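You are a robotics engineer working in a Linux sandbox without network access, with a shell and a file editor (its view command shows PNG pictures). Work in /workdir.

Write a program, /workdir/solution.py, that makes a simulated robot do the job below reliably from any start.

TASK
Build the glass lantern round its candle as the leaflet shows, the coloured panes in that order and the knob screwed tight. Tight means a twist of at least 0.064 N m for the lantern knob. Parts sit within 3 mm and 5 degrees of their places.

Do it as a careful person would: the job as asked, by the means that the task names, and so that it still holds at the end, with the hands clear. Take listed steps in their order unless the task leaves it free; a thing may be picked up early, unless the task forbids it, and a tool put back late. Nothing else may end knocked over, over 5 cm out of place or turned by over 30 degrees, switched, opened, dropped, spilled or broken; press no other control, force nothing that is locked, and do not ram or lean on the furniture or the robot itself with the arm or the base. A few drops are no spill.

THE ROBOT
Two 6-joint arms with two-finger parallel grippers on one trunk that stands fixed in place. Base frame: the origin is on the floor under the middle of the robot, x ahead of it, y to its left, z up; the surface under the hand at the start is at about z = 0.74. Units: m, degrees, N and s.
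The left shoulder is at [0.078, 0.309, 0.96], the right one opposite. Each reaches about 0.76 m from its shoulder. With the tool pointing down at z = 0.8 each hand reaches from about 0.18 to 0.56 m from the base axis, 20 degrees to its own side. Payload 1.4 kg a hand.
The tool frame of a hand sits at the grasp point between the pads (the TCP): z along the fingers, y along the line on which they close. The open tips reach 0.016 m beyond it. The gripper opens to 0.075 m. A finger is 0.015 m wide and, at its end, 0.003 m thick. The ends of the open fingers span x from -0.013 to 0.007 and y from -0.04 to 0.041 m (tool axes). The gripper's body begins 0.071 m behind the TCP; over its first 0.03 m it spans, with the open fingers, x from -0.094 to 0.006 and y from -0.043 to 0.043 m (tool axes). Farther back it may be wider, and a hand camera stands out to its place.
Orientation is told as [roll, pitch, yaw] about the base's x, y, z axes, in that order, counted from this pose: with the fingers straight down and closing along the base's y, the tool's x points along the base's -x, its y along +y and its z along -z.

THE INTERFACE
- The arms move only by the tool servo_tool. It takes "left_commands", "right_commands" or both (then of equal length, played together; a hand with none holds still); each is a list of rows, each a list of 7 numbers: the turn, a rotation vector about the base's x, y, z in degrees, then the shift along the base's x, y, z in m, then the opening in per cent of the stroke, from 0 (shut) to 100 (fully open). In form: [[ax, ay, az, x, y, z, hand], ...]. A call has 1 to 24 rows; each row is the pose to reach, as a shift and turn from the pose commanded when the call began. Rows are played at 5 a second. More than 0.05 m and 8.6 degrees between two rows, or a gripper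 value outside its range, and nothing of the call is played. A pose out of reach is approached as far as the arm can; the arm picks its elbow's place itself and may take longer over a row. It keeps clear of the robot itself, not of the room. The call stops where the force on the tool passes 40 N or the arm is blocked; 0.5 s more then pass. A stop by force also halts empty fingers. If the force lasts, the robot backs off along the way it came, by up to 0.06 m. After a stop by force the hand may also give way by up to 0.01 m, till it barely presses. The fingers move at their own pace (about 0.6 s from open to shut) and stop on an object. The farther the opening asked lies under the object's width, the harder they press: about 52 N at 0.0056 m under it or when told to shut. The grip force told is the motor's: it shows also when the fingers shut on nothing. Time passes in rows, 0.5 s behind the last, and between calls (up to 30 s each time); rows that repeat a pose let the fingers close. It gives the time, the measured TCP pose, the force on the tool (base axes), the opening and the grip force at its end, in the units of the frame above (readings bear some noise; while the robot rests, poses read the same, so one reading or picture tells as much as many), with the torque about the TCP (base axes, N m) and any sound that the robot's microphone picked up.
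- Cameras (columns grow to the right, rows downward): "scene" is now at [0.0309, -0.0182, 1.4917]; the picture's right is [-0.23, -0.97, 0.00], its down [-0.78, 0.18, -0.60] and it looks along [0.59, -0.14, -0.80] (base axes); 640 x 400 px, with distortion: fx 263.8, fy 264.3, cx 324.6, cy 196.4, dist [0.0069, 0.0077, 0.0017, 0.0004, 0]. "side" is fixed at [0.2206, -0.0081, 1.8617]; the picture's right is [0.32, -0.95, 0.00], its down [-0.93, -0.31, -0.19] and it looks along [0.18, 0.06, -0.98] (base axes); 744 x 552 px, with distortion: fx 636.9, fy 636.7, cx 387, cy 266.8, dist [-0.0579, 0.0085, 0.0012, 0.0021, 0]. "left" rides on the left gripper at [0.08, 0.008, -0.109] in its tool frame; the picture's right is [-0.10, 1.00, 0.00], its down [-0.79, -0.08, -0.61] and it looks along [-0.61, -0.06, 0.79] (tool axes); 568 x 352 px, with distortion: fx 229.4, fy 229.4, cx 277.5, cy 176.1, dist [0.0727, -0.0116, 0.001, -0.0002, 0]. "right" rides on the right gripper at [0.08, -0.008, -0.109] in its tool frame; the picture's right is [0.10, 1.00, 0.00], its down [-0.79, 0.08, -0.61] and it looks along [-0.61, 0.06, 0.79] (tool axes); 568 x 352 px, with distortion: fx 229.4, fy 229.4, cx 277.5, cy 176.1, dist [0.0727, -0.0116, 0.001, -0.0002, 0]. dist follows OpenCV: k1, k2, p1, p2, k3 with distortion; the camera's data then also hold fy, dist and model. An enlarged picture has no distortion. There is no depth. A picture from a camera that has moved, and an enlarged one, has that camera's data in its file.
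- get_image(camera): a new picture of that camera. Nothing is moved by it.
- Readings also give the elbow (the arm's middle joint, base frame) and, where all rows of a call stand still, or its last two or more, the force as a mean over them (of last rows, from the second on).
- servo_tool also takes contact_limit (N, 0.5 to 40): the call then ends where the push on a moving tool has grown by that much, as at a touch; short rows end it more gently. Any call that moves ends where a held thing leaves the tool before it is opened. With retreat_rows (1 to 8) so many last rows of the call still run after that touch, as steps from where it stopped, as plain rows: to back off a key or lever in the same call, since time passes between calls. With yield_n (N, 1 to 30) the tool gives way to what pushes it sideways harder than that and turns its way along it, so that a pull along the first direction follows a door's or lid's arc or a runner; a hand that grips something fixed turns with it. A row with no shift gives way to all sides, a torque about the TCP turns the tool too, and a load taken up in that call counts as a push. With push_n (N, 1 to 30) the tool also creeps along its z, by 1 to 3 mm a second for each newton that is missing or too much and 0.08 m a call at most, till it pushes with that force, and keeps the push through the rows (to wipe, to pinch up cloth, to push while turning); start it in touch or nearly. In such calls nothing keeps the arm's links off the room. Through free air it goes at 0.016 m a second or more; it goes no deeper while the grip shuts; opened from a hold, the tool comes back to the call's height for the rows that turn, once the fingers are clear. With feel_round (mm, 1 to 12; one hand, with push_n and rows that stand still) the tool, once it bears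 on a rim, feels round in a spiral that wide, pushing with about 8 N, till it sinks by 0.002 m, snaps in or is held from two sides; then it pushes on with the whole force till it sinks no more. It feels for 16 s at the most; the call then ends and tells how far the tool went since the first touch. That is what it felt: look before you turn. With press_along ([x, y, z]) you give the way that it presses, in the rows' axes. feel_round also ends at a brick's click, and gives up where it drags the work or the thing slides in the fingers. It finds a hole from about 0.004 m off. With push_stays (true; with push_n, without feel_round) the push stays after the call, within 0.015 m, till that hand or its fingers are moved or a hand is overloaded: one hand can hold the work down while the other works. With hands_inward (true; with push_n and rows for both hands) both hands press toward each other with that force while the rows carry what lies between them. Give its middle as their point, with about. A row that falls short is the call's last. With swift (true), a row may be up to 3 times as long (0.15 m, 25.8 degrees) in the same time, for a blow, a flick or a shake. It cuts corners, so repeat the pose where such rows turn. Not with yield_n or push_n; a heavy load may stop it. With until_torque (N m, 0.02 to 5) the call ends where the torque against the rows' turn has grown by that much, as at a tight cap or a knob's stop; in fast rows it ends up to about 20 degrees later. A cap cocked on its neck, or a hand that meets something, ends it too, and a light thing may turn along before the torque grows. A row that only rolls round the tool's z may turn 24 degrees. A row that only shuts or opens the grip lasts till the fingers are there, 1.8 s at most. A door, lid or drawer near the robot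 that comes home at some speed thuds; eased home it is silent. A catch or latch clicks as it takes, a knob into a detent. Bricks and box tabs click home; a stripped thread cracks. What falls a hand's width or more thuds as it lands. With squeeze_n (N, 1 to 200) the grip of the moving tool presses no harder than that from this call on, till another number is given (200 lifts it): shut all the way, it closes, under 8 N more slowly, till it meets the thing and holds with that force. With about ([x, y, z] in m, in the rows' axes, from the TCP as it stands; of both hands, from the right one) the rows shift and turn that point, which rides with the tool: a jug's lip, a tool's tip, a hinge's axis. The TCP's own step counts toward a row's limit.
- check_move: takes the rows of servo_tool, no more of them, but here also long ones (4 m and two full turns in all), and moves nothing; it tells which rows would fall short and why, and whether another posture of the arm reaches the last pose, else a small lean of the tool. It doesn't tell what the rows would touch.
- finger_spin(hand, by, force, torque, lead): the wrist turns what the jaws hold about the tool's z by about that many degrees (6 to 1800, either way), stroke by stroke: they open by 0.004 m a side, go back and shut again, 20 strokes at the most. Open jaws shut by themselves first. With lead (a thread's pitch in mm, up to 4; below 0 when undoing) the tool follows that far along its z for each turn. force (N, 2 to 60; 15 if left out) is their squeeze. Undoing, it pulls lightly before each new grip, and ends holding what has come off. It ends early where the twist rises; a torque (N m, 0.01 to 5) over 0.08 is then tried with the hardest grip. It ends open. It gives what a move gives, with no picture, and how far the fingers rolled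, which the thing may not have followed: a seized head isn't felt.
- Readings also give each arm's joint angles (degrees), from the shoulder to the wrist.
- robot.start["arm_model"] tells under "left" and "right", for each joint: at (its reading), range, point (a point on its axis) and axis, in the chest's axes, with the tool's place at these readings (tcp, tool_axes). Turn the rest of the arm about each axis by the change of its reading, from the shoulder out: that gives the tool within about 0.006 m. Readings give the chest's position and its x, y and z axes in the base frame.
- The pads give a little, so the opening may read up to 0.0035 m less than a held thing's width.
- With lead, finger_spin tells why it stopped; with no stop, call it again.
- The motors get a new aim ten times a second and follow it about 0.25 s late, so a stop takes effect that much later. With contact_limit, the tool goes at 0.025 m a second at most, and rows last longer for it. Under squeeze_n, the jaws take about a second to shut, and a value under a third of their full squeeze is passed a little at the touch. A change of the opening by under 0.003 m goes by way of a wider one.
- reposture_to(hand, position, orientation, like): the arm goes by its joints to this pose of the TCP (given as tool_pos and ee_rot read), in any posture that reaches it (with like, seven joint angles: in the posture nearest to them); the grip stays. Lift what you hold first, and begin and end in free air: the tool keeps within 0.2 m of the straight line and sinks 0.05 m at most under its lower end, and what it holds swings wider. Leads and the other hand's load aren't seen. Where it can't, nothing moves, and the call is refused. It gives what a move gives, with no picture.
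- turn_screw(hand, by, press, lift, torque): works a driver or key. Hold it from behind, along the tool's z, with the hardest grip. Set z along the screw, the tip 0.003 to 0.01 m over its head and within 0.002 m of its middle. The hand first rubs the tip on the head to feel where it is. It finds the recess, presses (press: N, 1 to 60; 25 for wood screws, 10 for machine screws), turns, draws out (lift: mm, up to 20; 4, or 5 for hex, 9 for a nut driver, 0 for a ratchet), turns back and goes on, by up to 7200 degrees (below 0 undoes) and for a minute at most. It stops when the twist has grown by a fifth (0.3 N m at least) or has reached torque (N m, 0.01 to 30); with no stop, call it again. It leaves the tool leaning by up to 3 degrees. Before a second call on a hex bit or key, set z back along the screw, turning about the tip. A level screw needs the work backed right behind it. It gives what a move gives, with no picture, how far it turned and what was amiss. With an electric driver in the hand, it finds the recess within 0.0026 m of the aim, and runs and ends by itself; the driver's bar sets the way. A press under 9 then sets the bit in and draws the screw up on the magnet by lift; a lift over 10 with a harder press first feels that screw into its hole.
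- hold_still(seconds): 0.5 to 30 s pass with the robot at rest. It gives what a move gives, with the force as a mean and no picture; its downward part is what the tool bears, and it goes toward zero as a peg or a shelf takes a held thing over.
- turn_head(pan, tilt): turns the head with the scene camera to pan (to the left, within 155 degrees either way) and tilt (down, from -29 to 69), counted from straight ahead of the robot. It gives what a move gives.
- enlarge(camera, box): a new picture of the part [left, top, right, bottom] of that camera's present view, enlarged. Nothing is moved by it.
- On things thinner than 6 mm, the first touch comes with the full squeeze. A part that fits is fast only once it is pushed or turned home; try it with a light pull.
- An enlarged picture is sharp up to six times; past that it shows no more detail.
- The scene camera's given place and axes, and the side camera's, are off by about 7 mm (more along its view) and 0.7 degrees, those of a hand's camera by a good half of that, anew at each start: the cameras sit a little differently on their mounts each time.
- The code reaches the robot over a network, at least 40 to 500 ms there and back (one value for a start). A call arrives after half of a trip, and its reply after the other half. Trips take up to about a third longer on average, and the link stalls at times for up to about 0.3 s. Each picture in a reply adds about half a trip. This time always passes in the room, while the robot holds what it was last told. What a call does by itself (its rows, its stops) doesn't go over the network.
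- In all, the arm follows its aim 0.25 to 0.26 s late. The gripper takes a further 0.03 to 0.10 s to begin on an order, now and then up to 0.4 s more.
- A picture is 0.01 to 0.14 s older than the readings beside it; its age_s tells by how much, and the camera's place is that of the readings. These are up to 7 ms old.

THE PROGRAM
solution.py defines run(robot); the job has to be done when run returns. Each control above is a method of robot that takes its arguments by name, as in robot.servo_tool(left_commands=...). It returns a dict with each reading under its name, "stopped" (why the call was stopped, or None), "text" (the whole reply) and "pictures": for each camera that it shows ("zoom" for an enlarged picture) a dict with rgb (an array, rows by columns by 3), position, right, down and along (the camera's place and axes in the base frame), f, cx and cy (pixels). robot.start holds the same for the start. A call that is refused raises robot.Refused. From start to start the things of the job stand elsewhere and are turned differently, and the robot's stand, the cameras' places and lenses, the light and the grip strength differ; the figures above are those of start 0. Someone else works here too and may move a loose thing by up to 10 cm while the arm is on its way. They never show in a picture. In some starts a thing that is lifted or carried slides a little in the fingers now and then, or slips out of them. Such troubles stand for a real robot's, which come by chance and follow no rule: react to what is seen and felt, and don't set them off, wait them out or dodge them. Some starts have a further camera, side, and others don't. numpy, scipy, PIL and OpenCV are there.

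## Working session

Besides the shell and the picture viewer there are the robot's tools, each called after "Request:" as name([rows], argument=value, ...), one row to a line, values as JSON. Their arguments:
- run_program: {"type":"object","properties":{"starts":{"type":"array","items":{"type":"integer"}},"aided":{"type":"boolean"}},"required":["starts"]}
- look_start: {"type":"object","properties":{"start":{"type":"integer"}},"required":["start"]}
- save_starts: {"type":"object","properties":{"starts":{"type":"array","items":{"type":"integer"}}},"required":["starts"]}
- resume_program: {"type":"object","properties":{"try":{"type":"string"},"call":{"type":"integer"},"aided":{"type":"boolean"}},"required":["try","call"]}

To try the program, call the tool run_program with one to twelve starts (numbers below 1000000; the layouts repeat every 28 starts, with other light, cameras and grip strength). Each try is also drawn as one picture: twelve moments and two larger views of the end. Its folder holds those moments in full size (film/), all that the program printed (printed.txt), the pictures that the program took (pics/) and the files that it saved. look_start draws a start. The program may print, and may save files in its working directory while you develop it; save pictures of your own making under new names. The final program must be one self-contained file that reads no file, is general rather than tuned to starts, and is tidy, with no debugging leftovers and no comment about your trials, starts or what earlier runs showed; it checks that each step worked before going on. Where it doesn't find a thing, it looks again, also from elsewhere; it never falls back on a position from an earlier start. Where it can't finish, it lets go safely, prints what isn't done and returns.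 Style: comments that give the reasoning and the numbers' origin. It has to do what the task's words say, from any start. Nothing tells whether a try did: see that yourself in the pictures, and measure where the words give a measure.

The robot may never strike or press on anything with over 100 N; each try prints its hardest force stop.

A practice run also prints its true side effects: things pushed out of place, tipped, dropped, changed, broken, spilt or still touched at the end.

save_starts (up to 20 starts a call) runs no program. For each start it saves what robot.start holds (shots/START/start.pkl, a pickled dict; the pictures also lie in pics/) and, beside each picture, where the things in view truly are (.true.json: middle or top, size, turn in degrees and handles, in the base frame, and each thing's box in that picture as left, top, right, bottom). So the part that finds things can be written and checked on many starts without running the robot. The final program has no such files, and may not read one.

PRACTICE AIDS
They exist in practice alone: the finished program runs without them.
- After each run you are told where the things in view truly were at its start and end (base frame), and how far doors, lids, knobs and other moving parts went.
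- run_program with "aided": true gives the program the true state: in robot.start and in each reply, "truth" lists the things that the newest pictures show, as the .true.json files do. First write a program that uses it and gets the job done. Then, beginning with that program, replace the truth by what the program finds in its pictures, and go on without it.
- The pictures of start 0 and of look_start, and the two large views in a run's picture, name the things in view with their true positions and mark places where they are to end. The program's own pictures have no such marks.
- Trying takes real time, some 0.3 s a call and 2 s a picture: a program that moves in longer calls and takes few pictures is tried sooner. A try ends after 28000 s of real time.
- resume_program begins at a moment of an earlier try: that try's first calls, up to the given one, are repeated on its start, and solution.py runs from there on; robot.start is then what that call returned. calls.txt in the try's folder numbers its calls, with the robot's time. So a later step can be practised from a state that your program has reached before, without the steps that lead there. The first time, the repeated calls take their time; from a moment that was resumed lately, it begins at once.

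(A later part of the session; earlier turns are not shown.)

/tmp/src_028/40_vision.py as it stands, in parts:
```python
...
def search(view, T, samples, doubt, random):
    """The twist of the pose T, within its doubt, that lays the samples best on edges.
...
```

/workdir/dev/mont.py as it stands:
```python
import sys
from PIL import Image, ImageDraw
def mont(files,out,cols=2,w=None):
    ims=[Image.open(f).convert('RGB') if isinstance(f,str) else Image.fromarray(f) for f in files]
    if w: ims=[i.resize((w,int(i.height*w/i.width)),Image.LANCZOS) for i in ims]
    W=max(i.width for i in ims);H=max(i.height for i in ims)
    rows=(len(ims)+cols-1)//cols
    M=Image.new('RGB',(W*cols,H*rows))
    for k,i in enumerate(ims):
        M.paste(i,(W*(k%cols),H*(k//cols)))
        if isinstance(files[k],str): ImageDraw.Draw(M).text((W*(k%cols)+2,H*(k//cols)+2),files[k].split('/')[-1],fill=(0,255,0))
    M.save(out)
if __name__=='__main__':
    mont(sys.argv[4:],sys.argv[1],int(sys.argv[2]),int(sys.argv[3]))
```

```bash
cd /workdir; f=runs/028_start2/log.txt; awk '/CHECKPOINT screw/{c++} c>=1' $f | grep -E "CHECK|TROUB|move|land|  at |take" | cut -c1-170 | awk 'NR<=14 || NR>60' | head -90
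```

```text
626 t1087 CHECKPOINT screw left knob
628 t1094   move l [410  79 978] err [-1.6 -2.9 -0.8] dq [-0.52 -0.22  0.6  -0.84  0.34  0.92] w27.2 F [0.3, -0.4, -1.2] Tz 0.0
630 t1100   move l [412  74 982] err [1.2 1.4 1.4] dq [ 0.29 -0.32  0.14 -0.3  -0.1  -0.34] w54.3 F [-0.7, 0.3, 0.2] Tz 0.02
632 t1100   at [-0.6 0.0 -0.5 | -0.8 0.9 1.6]
632 t1100   at [-0.5 -1.1 1.4 | 2.0 -0.5 5.7]
634 t1109   move l [412  75 982] err [ 1.  -5.3  3.2] dq [-0.78 -0.21  0.09 -1.24  0.69  1.05] w26.8 F [-0.7, 0.6, -0.7] Tz 0.02
636 t1115   move l [410  72 981] err [-0.2  0.8  0.8] dq [ 0.17 -0.46  0.41 -0.41 -0.31 -0.47] w54.0 F [-0.7, 1.0, -0.7] Tz -0.03
638 t1115   at [-0.4 0.0 -0.2 | -1.1 0.2 1.3]
638 t1115   at [-0.4 -1.2 1.3 | 1.9 -0.4 5.4]
640 t1124   move l [412  75 981] err [ 0.6 -4.6  2.8] dq [-0.85 -0.1  -0.17 -0.69  1.08  1.17] w26.9 F [-0.6, 0.3, 0.1] Tz 0.02
642 t1130   move l [410  70 979] err [-0.1  0.1 -0.3] dq [ 0.04  0.12 -0.15  0.16 -0.11 -0.07] w53.8 F [-0.9, 1.3, -0.7] Tz -0.03
644 t1130   at [-0.3 0.0 -0.3 | -0.7 -0.8 1.3]
644 t1130   at [-0.2 -1.1 1.3 | 1.8 -0.2 5.2]
646 t1139   move l [411  75 979] err [-0.3 -3.6  1. ] dq [-0.84 -0.17  0.17 -0.73  1.23  1.26] w27.3 F [-1.3, 0.6, 0.1] Tz 0.07
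716 t1311   at [-0.1 -1.2 1.1 | 1.8 -0.1 2.2]
718 t1320   move l [412  75 976] err [ 0.  -3.1  1.3] dq [-0.74  0.21 -0.59  0.25  1.11  0.89] w26.9 F [0.5, 0.5, 1.1] Tz 0.05
720 t1326   move l [412  69 976] err [ 0.7  0.1 -0. ] dq [ 0.03  0.52 -0.73  0.67  0.16  0.25] w54.0 F [-0.6, 1.9, -1.1] Tz 0.04
722 t1326   at [-0.2 0.0 0.2 | 0.4 -1.1 1.1]
722 t1326   at [-0.1 -1.1 1.1 | 1.7 -0.1 1.9]
724 t1336   move l [412  75 975] err [-0.5 -3.1  0.7] dq [-0.71 -0.23  0.34 -0.82  1.03  1.21] w27.2 F [-0.9, 1.0, -0.4] Tz 0.03
726 t1342   move l [411  69 976] err [ 0.   0.2 -0.3] dq [-0.01 -0.19  0.38 -0.45  0.08 -0.45] w54.2 F [-0.4, 1.3, -1.3] Tz -0.02
728 t1342   at [-0.2 0.0 0.2 | 0.3 -1.1 1.1]
728 t1342   at [-0.0 -1.1 1.1 | 1.7 -0.1 1.6]
730 t1351   move l [411  76 974] err [-0.8 -2.6  0.2] dq [-0.63 -0.05  0.08 -0.37  0.9   1.14] w27.6 F [-1.1, -0.3, -0.4] Tz 0.06
732 t1357   move l [411  69 975] err [-0.3 -0.4 -0.6] dq [-0.09  0.18 -0.13  0.16  0.06  0.11] w54.3 F [-0.4, 1.9, -0.9] Tz 0.0
734 t1357   at [-0.2 0.0 0.0 | -0.2 -1.0 1.1]
734 t1357   at [-0.1 -1.0 1.1 | 1.6 -0.0 1.4]
736 t1366   move l [411  76 975] err [-0.3 -2.6  1. ] dq [-0.53 -0.   -0.13 -0.19  0.67  0.84] w27.2 F [-0.6, -1.5, -0.2] Tz 0.04
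738 t1372   move l [410  69 976] err [-0.7 -0.   0.1] dq [-0.09 -0.04  0.05  0.21  0.07  0.53] w54.6 F [-1.8, 0.6, -0.4] Tz 0.0
740 t1372   at [-0.2 0.0 0.0 | -0.1 -1.1 1.1]
740 t1372   at [-0.0 -1.0 1.1 | 1.6 -0.1 1.1]
742 t1381   move l [411  76 974] err [-0.8 -2.3  0.9] dq [-0.47 -0.17  0.11 -0.34  0.47  0.59] w27.6 F [-0.9, 0.6, -1.2] Tz 0.05
744 t1387   move l [411  69 976] err [0.1 0.2 0.6] dq [ 0.1  -0.5   0.56 -0.66 -0.19 -0.33] w53.7 F [-1.1, 1.0, 0.3] Tz 0.0
746 t1387   at [-0.2 0.0 0.0 | 0.0 -1.1 1.1]
746 t1387   at [-0.1 -1.0 1.1 | 1.6 -0.1 0.9]
748 t1396   move l [412  75 975] err [-0.2 -3.2  1.8] dq [-0.65  0.13 -0.55  0.21  0.79  0.76] w27.5 F [-0.3, 0.5, 0.4] Tz 0.07
750 t1402   move l [411  69 975] err [-0.2  0.   0. ] dq [-0.04  0.11 -0.16  0.2   0.04 -0.11] w53.3 F [-0.8, 0.3, -0.6] Tz 0.0
752 t1402   at [-0.1 0.0 0.0 | 0.1 -1.1 1.1]
752 t1402   at [-0.1 -1.0 1.1 | 1.5 -0.1 0.6]
754 t1410   move l [412  75 975] err [ 0.1 -2.7  1.6] dq [-0.56 -0.11 -0.05 -0.43  0.82  1.07] w27.5 F [-1.0, 0.9, -0.6] Tz 0.05
756 t1417   move l [411  69 975] err [0.5 0.  0. ] dq [ 0.04 -0.08  0.14 -0.29  0.05 -0.24] w54.2 F [-1.7, 1.4, -1.1] Tz 0.01
758 t1417   at [-0.1 0.0 0.2 | 0.4 -1.1 1.1]
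758 t1417   at [-0.1 -0.9 1.1 | 1.6 -0.1 0.3]
760 t1425   move l [413  76 974] err [ 0.3 -2.5  1.4] dq [-0.61  0.01 -0.23 -0.21  1.1   1.2 ] w27.4 F [-0.9, 0.7, 0.1] Tz 0.07
762 t1431   move l [412  69 975] err [ 0.3 -0.2  0.2] dq [ 0.03  0.16 -0.29  0.16 -0.05 -0.15] w54.0 F [-1.0, -0.1, -0.1] Tz -0.02
764 t1431   at [-0.1 -0.0 0.1 | 0.6 -0.8 1.1]
764 t1431   at [-0.1 -0.9 1.1 | 1.6 -0.1 0.0]
766 t1439   move l [415  71 974] err [ 2.5 -7.5  2.2] dq [-0.82  0.25  0.01 -1.88  0.65  2.15] w26.0 F [0.0, -1.8, 0.3] Tz 0.13
768 t1446   move l [411  69 975] err [ 0.1 -0.6  0.3] dq [-0.01 -0.02 -0.07 -0.02 -0.09  0.21] w53.7 F [0.2, 0.3, -0.4] Tz -0.01
770 t1446   at [-0.1 -0.0 -0.2 | -0.5 0.8 1.1]
770 t1446   at [-0.1 -0.8 1.1 | 1.5 0.0 0.0]
772 t1454   move l [410  78 973] err [-0.3 -1.7  1.1] dq [-0.7  -0.23  0.05 -0.33  1.7   2.14] w27.1 F [-1.8, 0.3, -0.4] Tz 0.24
774 t1460   move l [409  70 975] err [-0.4  0.   0.4] dq [-0.06  0.13 -0.26  0.38  0.06  0.14] w53.9 F [-0.6, 0.4, -0.6] Tz 0.01
776 t1460   at [-0.1 -0.0 -1.0 | -0.5 0.3 1.2]
776 t1460   at [-0.0 -0.8 1.1 | 1.5 0.0 0.1]
778 t1469   move l [411  78 974] err [-0.2 -1.6  1.5] dq [-0.48 -0.12 -0.16 -0.07  1.05  1.52] w26.6 F [-1.1, 0.1, -0.6] Tz 0.1
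780 t1475   move l [411  69 974] err [ 0.7 -0.4  0.1] dq [ 0.08  0.27 -0.47  0.28 -0.13  0.08] w54.0 F [-1.4, 0.4, 0.5] Tz -0.04
782 t1475   at [-0.1 -0.0 -1.0 | -0.4 0.3 1.2]
782 t1475   at [-0.0 -0.8 1.1 | 1.5 0.0 0.0]
784 t1483   move l [410  78 973] err [-0.6 -1.6  0.5] dq [-0.52 -0.23  0.23 -0.46  1.02  1.39] w26.9 F [-2.0, 1.3, -0.3] Tz 0.11
786 t1489   move l [410  70 973] err [-0.3 -0.  -0.9] dq [-0.07  0.01  0.22 -0.18  0.11 -0.11] w53.8 F [-1.0, 0.7, -1.0] Tz -0.01
788 t1489   at [-0.1 -0.0 -1.0 | -0.3 0.3 1.2]
788 t1489   at [-0.0 -0.8 1.1 | 1.4 0.0 0.1]
790 t1498   move l [409  79 971] err [-1.8 -0.6 -0.9] dq [-0.55 -0.37  0.57 -0.44  1.26  1.54] w26.9 F [-0.6, 0.1, 0.7] Tz 0.15
792 t1504   move l [410  71 974] err [0.1 0.6 0. ] dq [ 0.03 -0.25  0.42 -0.39  0.11 -0.19] w53.8 F [-0.7, 1.3, -0.5] Tz 0.03
794 t1504   at [-0.1 -0.0 -1.0 | -0.3 0.3 1.2]
794 t1504   at [0.0 -0.7 1.1 | 1.4 0.0 0.1]
796 t1512   move l [410  78 973] err [-1.1 -1.4  0.4] dq [-0.56 -0.15  0.04 -0.07  1.13  1.44] w26.8 F [-2.1, 0.5, 0.4] Tz 0.14
798 t1519   move l [410  70 973] err [-0.2 -0.3 -0.9] dq [-0.03  0.21 -0.11  0.18 -0.03  0.29] w53.7 F [-0.7, 1.8, -0.6] Tz -0.02
800 t1519   at [-0.1 -0.0 -1.0 | -0.3 0.3 1.2]
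800 t1519   at [0.1 -0.8 1.1 | 1.4 0.0 0.1]
802 t1527   move l [410  78 973] err [-1.3 -1.6  0.3] dq [-0.57 -0.18  0.09 -0.11  1.07  1.45] w26.7 F [-1.1, 1.0, -0.6] Tz 0.13
804 t1533   move l [410  70 976] err [ 0.1 -0.1  1.3] dq [-0.02  0.28 -0.71  0.69  0.07  0.11] w54.0 F [-1.3, 1.3, 0.3] Tz -0.01
806 t1533   at [-0.1 -0.0 -0.9 | -0.4 0.2 1.2]
806 t1533   at [0.1 -0.8 1.1 | 1.4 0.1 0.0]
808 t1542   move l [410  78 973] err [-0.8 -1.4  0.6] dq [-0.56 -0.28  0.22 -0.35  1.15  1.36] w26.9 F [0.3, 0.1, 0.5] Tz 0.07
810 t1548   move l [410  70 974] err [ 0.4  0.7 -0.4] dq [ 0.18 -0.23  0.38 -0.49 -0.19 -0.43] w53.7 F [-1.5, 1.5, -0.2] Tz -0.02
812 t1548   at [-0.1 -0.0 -1.0 | -0.3 0.3 1.2]
812 t1548   at [0.1 -0.7 1.1 | 1.4 0.0 0.1]
814 t1556   move l [410  77 973] err [-1.2 -1.9  0.3] dq [-0.65 -0.25  0.25 -0.4   1.25  1.72] w26.9 F [-0.8, 0.9, 1.4] Tz 0.08
816 t1562   move l [410  70 974] err [ 0.2 -0.2  0.1] dq [-0.06 -0.18  0.31 -0.31  0.16  0.31] w53.8 F [-0.1, 0.8, -0.7] Tz -0.01
818 t1562   at [-0.1 -0.0 -1.0 | -0.4 0.3 1.2]
818 t1562   at [0.0 -0.7 1.1 | 1.4 0.0 0.1]
820 t1571   move l [410  77 974] err [-0.6 -2.   1.2] dq [-0.59 -0.19  0.02 -0.25  1.06  1.37] w26.9 F [-1.9, 0.2, 0.1] Tz 0.09
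822 t1577   move l [410  70 974] err [-0.2  0.4 -0.1] dq [ 0.07 -0.05  0.06  0.   -0.13 -0.11] w53.9 F [-0.7, 1.4, -0.7] Tz -0.04
824 t1577   at [-0.1 -0.0 -1.0 | -0.4 0.3 1.2]
824 t1577   at [0.1 -0.7 1.1 | 1.3 0.0 0.1]
826 t1585   move l [410  78 972] err [-1.1 -1.4  0.1] dq [-0.62 -0.25  0.27 -0.36  1.32  1.61] w26.6 F [-0.9, 0.3, 0.5] Tz 0.13
828 t1591   move l [410  70 974] err [ 0.1 -0.3  0. ] dq [ 0.01 -0.17  0.23 -0.33 -0.07 -0.12] w54.0 F [-0.4, 0.6, -0.2] Tz -0.01
830 t1591   at [-0.1 -0.0 -1.0 | -0.4 0.3 1.2]
```

```bash
cd /workdir; cat > dev/twist.py <<'E'
import re,sys,glob
for f in sorted(glob.glob(f'/workdir/runs/{sys.argv[1]}*/log.txt')):
    L=open(f).read().split('\n'); on=0; o=[]; h=None
    for l in L:
        if '> take' in l and 'knob' in l: tilt=l.split('tilt ')[1].split()[0]
        if 'CHECKPOINT screw' in l: on=1; o.append('|t'+tilt); n=0
        if 'let_go' in l or 'TROUBLE' in l: on=0
        if on and '  at [' in l: h=float(l.split(']')[0].split()[-1])
        m=on and re.search(r' w([\d.]+) F.*Tz (\S+)',l)
        if m and float(m[1])<30:
            n+=1
            if h is not None and h<.8: o.append('%d:h%.1f/%s'%(n,h,m[2].lstrip('0')))
    print(f.split('/')[3],*o)
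E
python3 dev/twist.py 028; python3 dev/twist.py 024; grep -E "^7(6[4-9]|7[0-8]) " runs/028_start2/log.txt | grep look | cut -c1-200
```

```text
028_start10 |t45 21:h0.7/-0.02 22:h0.5/.02 23:h0.2/.05 24:h0.3/.25 25:h0.2/.23
028_start11 |t45 19:h-0.3/.01 22:h0.7/.04 23:h0.4/.08 24:h0.2/.25 25:h0.2/.26
028_start14 |t40 22:h0.7/.03 23:h0.4/.0 24:h0.2/.2 25:h0.1/.24
028_start2 |t45 22:h0.6/.05 23:h0.3/.07 24:h0.0/.13 25:h0.0/.24 26:h0.1/.1 27:h0.0/.11 28:h0.1/.15 29:h0.1/.14 30:h0.1/.13 31:h0.0/.07 32:h0.1/.08 33:h0.1/.09 34:h0.1/.13 35:h0.1/.15 36:h0.0/.13 37:h0.1/.13 38:h0.1/.15 |t60 1:h0.1/.08 2:h-1.3/.2 3:h0.1/.21
028_start23 |t35 21:h0.7/.05 22:h0.4/.12 23:h0.2/.22 24:h0.1/.32
028_start33 |t45 25:h0.7/.03 26:h0.4/.29 27:h0.2/.28
028_start39 |t45 19:h-0.3/.05 22:h0.6/.1 23:h0.3/.23 24:h0.3/.32
028_start58 |t45 26:h0.6/.05 27:h0.4/.05 28:h0.1/.1 29:h0.0/.16 30:h-0.0/.17
024_start0 |t40 22:h0.7/.05 23:h0.4/.01 24:h0.2/.33 25:h0.1/.39
024_start12 |t35 21:h0.6/.07 22:h0.3/.07 23:h0.1/.17 24:h0.0/.0 |t35 1:h0.0/.05 2:h-0.1/.22 3:h-0.1/.3
024_start14 |t40 24:h0.5/.04 25:h0.3/.26 26:h0.1/.23
024_start23 |t25 20:h0.4/.1 21:h0.1/.2 22:h0.0/.2
024_start26 |t30 19:h0.6/.08 20:h0.3/.05 21:h0.0/.08 22:h-0.2/.24 23:h-0.2/.19
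024_start33 |t25 20:h0.6/.07 21:h0.3/.1 22:h0.0/.2 23:h-0.0/.23
024_start36 |t30 20:h0.7/.01 21:h0.4/.13 22:h0.1/.22 23:h0.1/.21
024_start38 |t45 23:h0.5/.04 24:h0.3/.0 25:h-0.0/.17 26:h-0.1/.21
024_start39 |t40 23:h0.6/.01 24:h0.3/.11 25:h0.2/.22 26:h0.2/.18
024_start58
764 t1431   look scene base:0.94/31[0.0 -0.0 -0.0 | -0.0 0.0 -0.0] roof:0.89/325[0.0 0.0 -0.1 | -0.3 0.1 0.0] knob:None
769 t1446   look left base:None roof:0.93/338[0.1 0.0 -0.2 | -1.3 1.6 -0.2] knob:0.77/103[-0.0 0.0 -0.0 | -0.0 0.1 0.0]
770 t1446   look scene base:0.90/30[0.0 -0.0 -0.0 | -0.0 0.0 -0.0] roof:0.88/295[0.0 0.0 -0.0 | 0.1 0.2 0.0] knob:None
775 t1460   look left base:None roof:0.97/352[0.1 0.0 -0.8 | -0.2 -0.6 -0.2] knob:0.78/103[0.0 0.0 -0.0 | -0.1 0.0 0.0]
776 t1460   look scene base:0.90/30[0.0 -0.0 -0.0 | 0.0 -0.0 -0.0] roof:0.87/289[0.0 -0.0 -0.0 | 0.1 0.2 0.0] knob:None
```

```bash
cd /workdir; awk '$1>=366 && $1<=440' runs/028_start39/log.txt | grep -v "  look" | cut -c1-150 | sed 's/ trim.*//' | head -90
```

```text
368 t611   off [-0.5 -0.0 -0.0 | -1.8 -0.2 131.8] mis 44.04 sd [0.19 1.26 0.19 2.3  0.21 1.01]
368 t611   peck
369 t614   at [-2.3 0.8 -0.0 | -4.1 -5.1 128.7] F[0.9, 0.5, 2.3]
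373 t617   off [-1.4 0.3 0.0 | -0.0 0.1 146.6] mis 49.03 sd [0.25 1.17 0.5  0.85 0.53 0.81]
374 t638   move r [322 -72 959] err [ 0.6 -2.4 -0.7] dq [-0.48 -0.38  0.17  0.25  0.62 -0.22] w38.1 F [0.2, -0.2, 0.1] Tz -0.01
377 t638   off [-1.8 0.2 0.9 | 2.7 -2.4 144.6] mis 48.48 sd [0.69 0.7  0.74 0.51 1.17 1.36]
378 t673   move r [ 362 -190 1005] err [-2.2  0.7 -1.9] dq [ 0.45 -0.27  0.43  0.14 -0.33  0.68] w38.1 F [-0.7, 0.8, -0.6] Tz 0.03
381 t673   off [-1.4 0.7 0.0 | 0.2 -2.3 146.2] mis 48.88 sd [0.2  0.59 0.29 0.53 0.35 0.5 ]
382 t680   land .2345. [0.6 -0.0 0.1 | 1.3 0.8 -0.4]
382 t680   at [0.6 -0.0 0.1 | 1.3 0.8 128.6] F[1.5, -1.0, -0.7]
383 t685   land .2345. [0.1 0.2 0.0 | 0.5 -0.7 -1.9]
383 t685   at [0.1 0.2 0.0 | 0.5 -0.7 127.1] F[1.1, -0.6, -0.1]
384 t691   land .2345. [0.0 0.5 -0.2 | -0.6 -0.8 3.7]
384 t691   at [0.0 0.5 -0.2 | -0.6 -0.8 132.7] F[0.1, -1.1, -0.8]
385 t695   land .234.. [0.1 0.4 -0.2 | -0.4 -0.5 3.7]
385 t695   at [0.1 0.4 -0.2 | -0.4 -0.5 132.7] F[1.4, -0.6, 0.0]
386 t700   land .234.. [0.2 0.4 -0.1 | -0.2 -0.3 0.9]
386 t700   at [0.2 0.4 -0.1 | -0.2 -0.3 129.9] F[1.4, 0.4, -0.5]
389 t700   off [0.8 0.7 0.2 | 7.9 0.4 125.0] mis 41.94 sd [0.21 0.71 0.26 1.29 0.33 0.59]
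390 t706   land 123456 [-0.6 0.6 -0.2 | -3.3 -2.1 2.8]
390 t706   at [-0.6 0.6 -0.2 | -3.3 -2.1 131.8] F[1.0, -0.7, 0.2]
391 t712   land .2345. [0.2 -0.5 0.4 | 2.3 0.4 -5.6]
391 t712   at [0.2 -0.5 0.4 | 2.3 0.4 123.4] F[0.9, -0.2, -0.3]
391 t712   peck
392 t714   at [-1.6 0.7 0.1 | -2.4 -5.5 122.1] F[1.2, -0.6, 1.3]
395 t714   off [-1.6 0.7 -1.2 | -1.1 -1.1 121.8] mis 40.77 sd [0.23 0.67 0.45 1.35 0.5  0.71]
395 t714 > lower left blue pane
396 t718   pursue l [ 401 -116 1003] err [-1.1 -2.9 22.8] [-2.8 -1.8 -0.5] F [-1.4, 0.2, 1.7] [-0.08, 0.02, -0.01]
397 t721   pursue l [ 402 -118 1001] err [ 0.2 -4.4 23.7] [-3.5 -1.6 -1.2] F [-1.6, 0.9, 7.6] [-0.11, 0.03, 0.01]
397 t721 TROUBLE in lower left blue pane : the blue pane jams
397 t721 CHECKPOINT recover
397 t721   at [-2.3 3.1 -3.0 | -7.2 -4.3 117.1] F[-1.6, 0.9, 7.6]
398 t724   pursue l [ 402 -113 1004] err [ -0.4   4.6 -30.2] [3.6 2.6 0.9] F [-1.3, 0.6, 0.7] [-0.14, 0.02, -0.03]
399 t726   pursue l [ 402 -112 1008] err [  0.5   5.9 -26.9] [4.  2.4 1.1] F [0.0, 0.8, -0.5] [0.0, -0.01, -0.01]
400 t728   pursue l [ 406 -118 1030] err [ 4.5 -0.3 -3.9] [ 0.6 -0.5  0.6] F [1.4, -0.2, 0.7] [0.02, 0.03, -0.02]
401 t730   move r [ 363 -190 1006] err [1.  0.2 0.7] dq [-0.12  0.22 -0.26 -0.    0.17 -0.17] w38.1 F [0.8, -0.1, 0.2] Tz -0.04
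406 t740   move l [ 187  541 1072] err [3.8 1.7 1.2] dq [-0.39  0.5  -0.54 -0.26 -0.31 -0.38] w2.2 F [1.0, 0.5, -0.1] Tz -0.03
407 t745   move r [ 209 -531 1063] err [ 2.7  1.5 -1.9] dq [ 0.59 -0.28  0.72 -0.61  0.2   0.48] w38.1 F [-0.2, 0.9, -0.9] Tz 0.02
408 t745 CHECKPOINT fit_part blue pane
409 t745 CHECKPOINT enter left blue pane
412 t755   move l [ 402 -108 1041] err [2.  4.1 1.1] dq [ 0.38 -0.44  0.26  0.31  0.46  0.11] w2.2 F [-1.5, 1.3, -2.4] Tz -0.01
414 t755   off [0.2 0.6 0.9 | -0.7 0.1 160.9] mis 53.77 sd [0.18 0.18 0.5  0.25 0.61 0.48]
415 t760   land .23456 [0.3 0.3 0.0 | -0.4 1.2 -1.9]
415 t760   at [0.3 0.3 0.0 | -0.4 1.2 136.1] F[2.0, -1.4, -0.2]
417 t760   off [0.4 0.2 -0.0 | -0.7 1.6 135.9] mis 45.46 sd [0.13 0.13 0.35 0.18 0.47 0.46]
418 t767   land .2345. [0.2 -0.1 0.3 | 0.6 0.0 -0.2]
418 t767   at [0.2 -0.1 0.3 | 0.6 0.0 137.8] F[1.1, -0.4, -0.3]
420 t767   off [0.3 -0.1 0.3 | 0.2 0.3 137.8] mis 46.09 sd [0.11 0.11 0.29 0.16 0.43 0.45]
422 t767   off [0.3 -0.1 0.3 | 0.2 0.4 137.8] mis 46.09 sd [0.1  0.09 0.26 0.13 0.39 0.44]
423 t774   move r [ 356 -207  991] err [ 1.6 -2.1  0.2] dq [-0.25  0.19 -0.26  0.   -0.36 -0.22] w38.1 F [-0.1, -0.4, -0.3] Tz -0.01
426 t774   off [0.3 -0.1 -0.0 | 1.0 0.4 138.0] mis 46.09 sd [0.08 0.08 0.2  0.11 0.22 0.16]
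427 t790   move r [274 -79 989] err [ 0.2 -2.8 -0.6] dq [-0.5  -0.44  0.23 -0.05  0.7  -0.28] w38.1 F [-0.4, -1.0, -0.6] Tz -0.02
430 t790   off [0.3 -0.1 0.1 | 0.2 0.6 138.0] mis 46.10 sd [0.07 0.07 0.18 0.09 0.2  0.15]
431 t795   land .234.. [-0.0 0.1 0.2 | -0.3 0.2 -0.3]
431 t795   at [-0.0 0.1 0.2 | -0.3 0.2 128.7] F[1.2, -1.2, -0.6]
434 t795   off [-0.0 0.1 0.2 | -0.4 0.2 128.6] mis 42.98 sd [0.07 0.07 0.18 0.11 0.23 0.22]
434 t795   peck
435 t799   at [-0.1 0.1 0.2 | 0.1 1.0 115.2] F[2.2, -1.0, -0.8]
438 t799   off [-0.1 0.1 0.1 | -0.0 1.1 115.0] mis 38.45 sd [0.09 0.14 0.19 0.19 0.25 0.26]
438 t799 > lower left blue pane
439 t803   pursue l [ 401 -108  976] err [-0.4  0.6  6.4] [-0.3 -0.6  0.2] F [1.1, -0.3, -0.4] [0.04, -0.02, 0.0]
440 t805   pursue l [ 401 -108  956] err [-0.2  0.8  4.9] [-0.1 -0.5  0. ] F [-0.7, -0.3, -1.0] [-0.02, -0.02, 0.02]
```

```bash
cd /workdir; awk '$1>=745 && $1<=790' runs/028_start23/log.txt | grep -v "  look" | cut -c1-150 | sed 's/ trim.*//' | head -50;  grep "> take.*blue" runs/028_start{23,39}/log.txt
```

```text
747 t1553   off [-0.2 0.0 -0.5 | -1.3 3.5 125.8] mis 41.72 sd [0.45 0.2  0.8  0.32 0.83 0.23]
748 t1561   land 123456 [-0.4 0.2 0.2 | -0.3 -0.7 -1.6]
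748 t1561   at [-0.4 0.2 0.2 | -0.3 -0.7 127.4] F[2.3, -0.5, -0.1]
751 t1561   off [-0.7 0.0 1.8 | 0.3 -0.9 127.4] mis 42.04 sd [0.4  0.15 0.58 0.21 0.58 0.17]
752 t1570   land .23456 [0.1 0.1 0.1 | 0.2 0.1 -0.2]
752 t1570   at [0.1 0.1 0.1 | 0.2 0.1 128.8] F[1.6, 0.5, -0.8]
755 t1570   off [-0.2 0.1 0.6 | -0.5 0.7 129.0] mis 42.54 sd [0.37 0.14 0.52 0.21 0.51 0.15]
756 t1578   land .23456 [0.0 0.0 0.1 | -0.1 0.4 0.5]
756 t1578   at [0.0 0.0 0.1 | -0.1 0.4 129.5] F[1.8, -1.7, -0.8]
759 t1578   off [0.1 -0.0 0.2 | -0.3 1.0 129.4] mis 42.63 sd [0.37 0.13 0.5  0.22 0.51 0.14]
760 t1586   land .2345. [-0.2 -0.3 0.0 | 0.7 0.4 0.1]
760 t1586   at [-0.2 -0.3 0.0 | 0.7 0.4 129.1] F[1.5, -0.4, -0.6]
763 t1586   off [0.0 -0.3 0.1 | 0.7 0.5 129.1] mis 42.52 sd [0.36 0.13 0.47 0.2  0.48 0.14]
763 t1586   peck
764 t1592   at [1.5 -1.0 0.0 | 2.0 2.8 124.1] F[1.4, -1.1, 1.9]
767 t1592   off [3.2 -0.3 2.0 | 0.1 5.1 121.6] mis 39.90 sd [0.41 0.21 0.63 0.35 0.7  0.24]
767 t1592 > lower left blue pane
768 t1598   pursue l [ 421  -90 1007] err [ 2.6 -4.4 25.8] [-2.8 -3.3 -0.5] F [-0.7, -0.3, 3.9] [0.32, -0.02, 0.0]
769 t1600   pursue l [ 420  -90 1000] err [ 1.6 -4.4 18.9] [-3.2 -2.4 -0.9] F [-0.7, 1.1, 5.5] [-0.14, -0.02, 0.0]
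769 t1600 TROUBLE in lower left blue pane : the blue pane jams
769 t1600 CHECKPOINT recover
769 t1600   at [2.8 -2.8 2.3 | 9.5 6.5 115.8] F[-0.7, 1.1, 5.5]
770 t1603   pursue l [ 417  -85 1004] err [ -2.6   5.4 -30.8] [3.8 3.5 0.7] F [-0.5, 0.6, -0.3] [-0.1, -0.02, 0.0]
771 t1606   pursue l [ 419  -86 1010] err [ -1.    4.3 -24.9] [3.3 3.  0.8] F [0.6, 0.2, -1.8] [-0.02, -0.02, 0.01]
772 t1608   pursue l [ 421  -90 1034] err [ 1.6  0.1 -0.8] [0.4 0.  0.4] F [0.8, -0.7, -1.3] [0.0, 0.0, 0.03]
773 t1610   move r [ 324 -100  982] err [0.3 0.9 1.7] dq [ 0.15 -0.04 -0.21 -0.01 -0.1  -0.09] w38.5 F [-0.3, -0.4, -0.8] Tz 0.04
779 t1623   move l [ 188  538 1064] err [ 4.1  1.1 -0.5] dq [-0.45  0.27  0.06 -0.67 -0.31 -0.19] w2.5 F [0.8, 1.6, -0.9] Tz 0.01
780 t1628   move r [ 206 -532 1068] err [ 2.6  0.7 -0.4] dq [ 0.54 -0.17  0.32 -0.46 -0.09 -0.37] w38.5 F [0.2, 0.2, -0.6] Tz -0.03
781 t1628 > locate knob
782 t1628 CHECKPOINT fit_part blue pane
784 t1628 CHECKPOINT enter left blue pane
788 t1642   move l [ 425  -80 1046] err [2.  4.  4.2] dq [ 0.38 -0.62  0.06  0.17  0.44  0.22] w2.5 F [-1.8, 0.1, -1.5] Tz 0.0
790 t1642   off [0.5 -0.3 2.1 | -4.2 0.7 167.9] mis 55.34 sd [0.32 0.19 0.56 0.26 0.67 0.44]
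runs/028_start23/log.txt:710 t1457 > take left blue pane ease 0.38 tilt 60 pad [ 20.   0. 114.] q [  -7.   25.   33. -117.   13.    5.]
runs/028_start39/log.txt:322 t510 > take left blue pane ease 0.31 tilt 60 pad [-20.   0. 114.] q [ -16.   34.   20. -114.   -6.   -5.]
```

```bash
cd /workdir; awk '$1>=322 && $1<=395' runs/028_start39/log.txt | grep -vE "  at |land|pursue" | sed -E 's/base:[^ ]*(\[[^]]*\])?( [^]]*\])? ?//; s/ dq.*//; s/\[[-0-9. ]*\| /[/g' | cut -c1-190 | head -70; cat dev/show.sh
```

```text
322 t510   look scene pane_holder:1.00/31[-0.0 0.0 0.0]
322 t510 > take left blue pane ease 0.31 tilt 60 pad [-20.   0. 114.] q [ -16.   34.   20. -114.   -6.   -5.]
323 t516   move l [550 143 910] err [-1.4 -3.5 -2.3]
324 t516   look left blue_pane:1.00/73[-0.2 -0.3 0.2]
325 t519   move l [565 140 866] err [-2.7 -0.1  3.5]
326 t519   look left blue_pane:0.99/89[0.7 -0.4 0.5]
328 t525   look left blue_pane:0.99/90[-0.4 0.0 -0.3]
330 t531   look left blue_pane:0.99/89[0.0 0.3 -0.0]
333 t537 CHECKPOINT enter left blue pane
334 t537   look scene blue_pane:1.00/92[-0.0 -0.3 -0.0]
335 t537   look left blue_pane:1.00/77[-0.4 0.2 -0.3]
337 t545   move l [ 404 -104 1040] err [2.1 3.8 2.4]
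338 t545   look scene post_3:0.92/106[0.1 0.0 0.0] blue_pane:1.00/59[0.9 0.0 0.0]
339 t545   look left 
339 t545   off [5.6 -1.1 160.1] mis 53.48 sd [0.14 0.17 0.26 0.23 0.56 0.61]
341 t551   look left 
342 t551   look scene post_3:0.94/110[0.0 -0.0 -0.0] blue_pane:1.00/61[-0.2 -0.1 0.2]
342 t551   off [0.3 1.7 136.0] mis 45.41 sd [0.12 0.12 0.23 0.18 0.48 0.57]
344 t557   look left 
345 t557   look scene post_3:0.94/112[0.0 -0.0 -0.0] blue_pane:1.00/60[0.2 -0.1 0.0]
345 t557   off [0.4 -0.6 138.2] mis 46.14 sd [0.11 0.1  0.21 0.16 0.45 0.56]
346 t557   look left 
347 t557   look scene post_3:0.95/112[0.0 -0.0 -0.0] blue_pane:1.00/60[0.0 0.0 0.0]
347 t557   off [0.4 -0.6 138.2] mis 46.15 sd [0.1  0.09 0.2  0.13 0.43 0.55]
348 t565   move r [ 376 -187  995] err [ 2.3 -2.9  2.3]
349 t565   look left 
350 t565   look scene post_3:0.91/112[0.0 -0.0 -0.0] blue_pane:1.00/60[0.1 -0.0 0.0]
351 t565   look right post_3:1.00/127[-0.1 -0.1 -0.1] blue_pane:0.91/74[0.1 0.1 0.1]
351 t565   off [0.5 -0.5 138.4] mis 46.19 sd [0.08 0.08 0.17 0.11 0.19 0.16]
355 t582   look left 
356 t582   look scene post_3:0.92/106[0.0 0.0 -0.0] blue_pane:1.00/60[0.0 -0.2 0.2]
357 t582   look right post_4:0.91/86[-0.1 -0.2 0.0] post_3:1.00/125[0.0 0.0 0.1] blue_pane:0.16/74[-0.1 -0.0 0.1] JUMP-blue_pane:0.92/76[-0.2 -1.2 1.5]
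357 t582   off [-1.1 0.0 132.1] mis 44.11 sd [0.18 1.23 0.2  2.31 0.22 0.99]
359 t589   look left JUMP-blue_pane:1.00/76[0.4 1.2 -1.7]
360 t589   look scene post_4:0.87/110[-0.1 0.1 -0.0] post_3:0.93/107[-0.0 0.0 -0.0] blue_pane:1.00/60[-0.5 0.1 0.2]
361 t589   look right post_4:0.87/87[-0.0 -0.1 0.0] post_3:1.00/122[0.1 0.1 0.1] blue_pane:0.16/74[-0.1 -0.0 0.1] JUMP-blue_pane:0.92/73[0.3 -1.5 1.1]
361 t589   off [0.3 0.7 128.6] mis 42.96 sd [0.19 1.28 0.19 2.38 0.22 1.07]
366 t611   look left JUMP-blue_pane:1.00/77[0.5 1.4 -1.5]
367 t611   look scene post_4:0.90/111[-0.1 0.1 -0.0] post_3:0.95/109[-0.0 -0.1 -0.0] blue_pane:1.00/61[-0.8 0.0 0.4]
368 t611   look right post_4:0.94/87[-0.2 -0.1 0.1] post_3:0.99/124[0.1 0.3 0.1] blue_pane:0.35/75[-0.2 0.3 0.4] JUMP-blue_pane:0.86/74[-1.2 -2.2 2.3]
368 t611   off [-1.8 -0.2 131.8] mis 44.04 sd [0.19 1.26 0.19 2.3  0.21 1.01]
368 t611   peck
371 t617   look left JUMP-blue_pane:0.99/78[2.6 2.1 -2.7]
372 t617   look scene post_4:0.91/113[0.0 -0.1 -0.0] post_3:0.91/113[-0.1 -0.1 -0.0] blue_pane:1.00/61[-1.4 0.1 0.7]
373 t617   look right JUMP-post_4:0.89/80[-0.3 0.4 0.2] post_3:0.06/126[-0.0 -0.0 0.0] JUMP-post_3:0.92/127[0.1 2.6 0.1] blue_pane:0.53/70[-0.1 0.4 0.5] JUMP-blue_pane:0.93/70[0.3 -2.5 1.8]
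373 t617   off [-0.0 0.1 146.6] mis 49.03 sd [0.25 1.17 0.5  0.85 0.53 0.81]
374 t638   move r [322 -72 959] err [ 0.6 -2.4 -0.7]
375 t638   look left JUMP-blue_pane:0.99/77[2.3 2.4 -3.3]
376 t638   look scene post_3:0.82/57[-0.3 -0.1 0.4] JUMP-post_3:0.96/56[-0.3 -0.1 -0.0] blue_pane:0.64/59[-2.4 -0.1 0.8] JUMP-blue_pane:1.00/58[-2.4 -2.7 3.8]
377 t638   look right JUMP-post_4:0.93/121[-0.1 -0.2 -0.2] post_3:1.00/112[-0.4 -1.3 -0.1] blue_pane:0.82/66[0.3 0.4 0.4] JUMP-blue_pane:1.00/67[0.4 1.3 -2.0]
377 t638   off [2.7 -2.4 144.6] mis 48.48 sd [0.69 0.7  0.74 0.51 1.17 1.36]
378 t673   move r [ 362 -190 1005] err [-2.2  0.7 -1.9]
379 t673   look left 
380 t673   look scene post_3:0.93/113[0.4 -0.5 -0.1] blue_pane:0.65/60[-0.2 0.3 0.7] JUMP-blue_pane:1.00/59[-0.2 -3.1 2.1]
381 t673   look right post_3:0.74/156[-0.1 -0.6 -0.1] blue_pane:0.54/70[0.1 -1.2 -1.7] JUMP-blue_pane:0.96/71[-1.8 1.7 -2.4]
381 t673   off [0.2 -2.3 146.2] mis 48.88 sd [0.2  0.59 0.29 0.53 0.35 0.5 ]
387 t700   look left JUMP-blue_pane:0.99/77[0.3 1.8 -1.8]
388 t700   look scene post_3:0.89/108[0.0 -0.0 -0.0] blue_pane:0.98/61[2.0 -0.5 -0.2]
389 t700   look right post_4:0.89/114[-0.2 -0.6 0.0] post_3:0.73/151[-0.1 -0.6 -0.1] blue_pane:0.24/70[-0.1 0.0 0.2] JUMP-blue_pane:0.93/69[4.1 1.9 -2.8]
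389 t700   off [7.9 0.4 125.0] mis 41.94 sd [0.21 0.71 0.26 1.29 0.33 0.59]
391 t712   peck
393 t714   look left JUMP-blue_pane:1.00/77[0.7 -2.2 1.9]
394 t714   look scene post_4:0.42/109[0.4 -0.1 0.0] JUMP-post_4:0.84/117[-0.3 -0.4 -0.1] post_3:0.92/113[0.2 0.0 -0.0] blue_pane:1.00/59[-5.2 0.6 1.7]
395 t714   look right JUMP-post_4:0.98/111[-0.2 -1.1 -0.2] post_3:0.16/171[-0.0 -0.1 -0.0] blue_pane:0.36/74[-0.1 0.3 0.2] JUMP-blue_pane:0.93/74[4.3 2.0 -3.9]
395 t714   off [-1.1 -1.1 121.8] mis 40.77 sd [0.23 0.67 0.45 1.35 0.5  0.71]
395 t714 > lower left blue pane
show () 
{ 
    awk -v a=$2 -v b=$3 '$1>=a && $1<=b' runs/$1/log.txt | cut -c1-${4:-170}
}
```

```bash
cd /workdir; d=runs/028_start39/dbg; python3 dev/mont.py view/m.jpg 3 568 $d/0351.jpg $d/0357.jpg $d/0361.jpg $d/0359.jpg $d/0360.jpg $d/0389.jpg; awk '$1>=351 && $1<=361' runs/028_start39/log.txt | cut -c1-420
```

```text
351 t565   look right base:1.00/16[-0.1 -0.1 -0.1 | 0.7 -0.5 -0.2] post_4:0.86/80[0.0 -0.0 0.0 | -0.2 -0.4 -0.0] post_3:1.00/127[0.0 -0.0 -0.0 | -0.1 -0.1 -0.1] blue_pane:0.91/74[-0.0 0.0 -0.0 | 0.1 0.1 0.1]
351 t565   off [-0.4 -0.1 0.1 | 0.5 -0.5 138.4] mis 46.19 sd [0.08 0.08 0.17 0.11 0.19 0.16]
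352 t571   land .2345. [-0.0 0.1 -0.1 | -0.1 1.0 2.0] trim [-0.3  0.4 -0.2 -0.1 -0.2 -0.1]
352 t571   at [-0.0 0.1 -0.1 | -0.1 1.0 131.0] F[2.1, -0.4, 0.4]
353 t577   land .2345. [-0.2 0.2 -0.2 | -0.4 0.8 1.7] trim [-0.3  0.4 -0.2 -0.1 -0.2 -0.1]
353 t577   at [-0.2 0.2 -0.2 | -0.4 0.8 130.7] F[1.1, -0.8, 0.1]
354 t582   land .2345. [-0.2 0.1 -0.1 | 0.1 0.2 1.5] trim [-0.3  0.4 -0.2 -0.1 -0.2 -0.1]
354 t582   at [-0.2 0.1 -0.1 | 0.1 0.2 130.5] F[1.9, -1.0, -1.1]
355 t582   look left base:None post_4:None post_3:None blue_pane:1.00/78[-0.0 0.0 -0.0 | -0.0 -0.0 0.0]
356 t582   look scene base:1.00/117[-0.0 0.0 -0.0 | -0.0 -0.0 -0.0] post_4:0.90/105[-0.0 -0.0 -0.0 | 0.0 -0.0 0.0] post_3:0.92/106[0.0 -0.0 0.0 | 0.0 0.0 -0.0] blue_pane:1.00/60[-0.0 0.0 0.0 | 0.0 -0.2 0.2]
357 t582   look right base:0.44/18[0.0 -0.0 -0.0 | -0.0 0.1 0.0] JUMP-base:0.94/17[0.0 -0.0 -0.1 | 1.5 1.0 -0.0] post_4:0.91/86[0.0 0.0 0.0 | -0.1 -0.2 0.0] post_3:1.00/125[0.0 0.0 -0.0 | 0.0 0.0 0.1] blue_pane:0.16/74[0.0 0.0 -0.0 | -0.1 -0.0 0.1] JUMP-blue_pane:0.92/76[-0.1 -0.3 -0.1 | -0.2 -1.2 1.5]
357 t582   off [-0.4 -0.2 -0.1 | -1.1 0.0 132.1] mis 44.11 sd [0.18 1.23 0.2  2.31 0.22 0.99]
358 t589   land 1234.. [-0.2 -0.4 0.0 | 0.5 0.6 0.1] trim [-0.3  0.4 -0.2 -0.1 -0.2 -0.1]
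358 t589   at [-0.2 -0.4 0.0 | 0.5 0.6 129.1] F[0.7, -1.1, -0.2]
359 t589   look left base:None post_4:None post_3:None blue_pane:0.04/78[-0.1 0.6 -0.0 | -1.4 0.0 -0.5] JUMP-blue_pane:1.00/76[0.1 -0.2 0.2 | 0.4 1.2 -1.7]
360 t589   look scene base:0.30/116[-0.0 0.0 0.0 | -0.0 -0.1 0.0] JUMP-base:1.00/116[-0.0 0.0 0.0 | -1.4 -1.4 -0.0] post_4:0.87/110[-0.0 -0.0 0.0 | -0.1 0.1 -0.0] post_3:0.93/107[-0.0 -0.0 -0.0 | -0.0 0.0 -0.0] blue_pane:1.00/60[0.0 0.5 0.0 | -0.5 0.1 0.2]
361 t589   look right base:0.00/19[0.0 -0.0 -0.0 | 0.0 0.0 0.0] JUMP-base:1.00/18[0.0 -0.0 -0.0 | 1.8 1.5 -0.0] post_4:0.87/87[0.0 0.0 -0.0 | -0.0 -0.1 0.0] post_3:1.00/122[0.0 0.0 -0.1 | 0.1 0.1 0.1] blue_pane:0.16/74[-0.0 0.1 -0.0 | -0.1 -0.0 0.1] JUMP-blue_pane:0.92/73[-0.3 -0.5 -0.1 | 0.3 -1.5 1.1]
361 t589   off [-0.3 -0.7 0.0 | 0.3 0.7 128.6] mis 42.96 sd [0.19 1.28 0.19 2.38 0.22 1.07]
```

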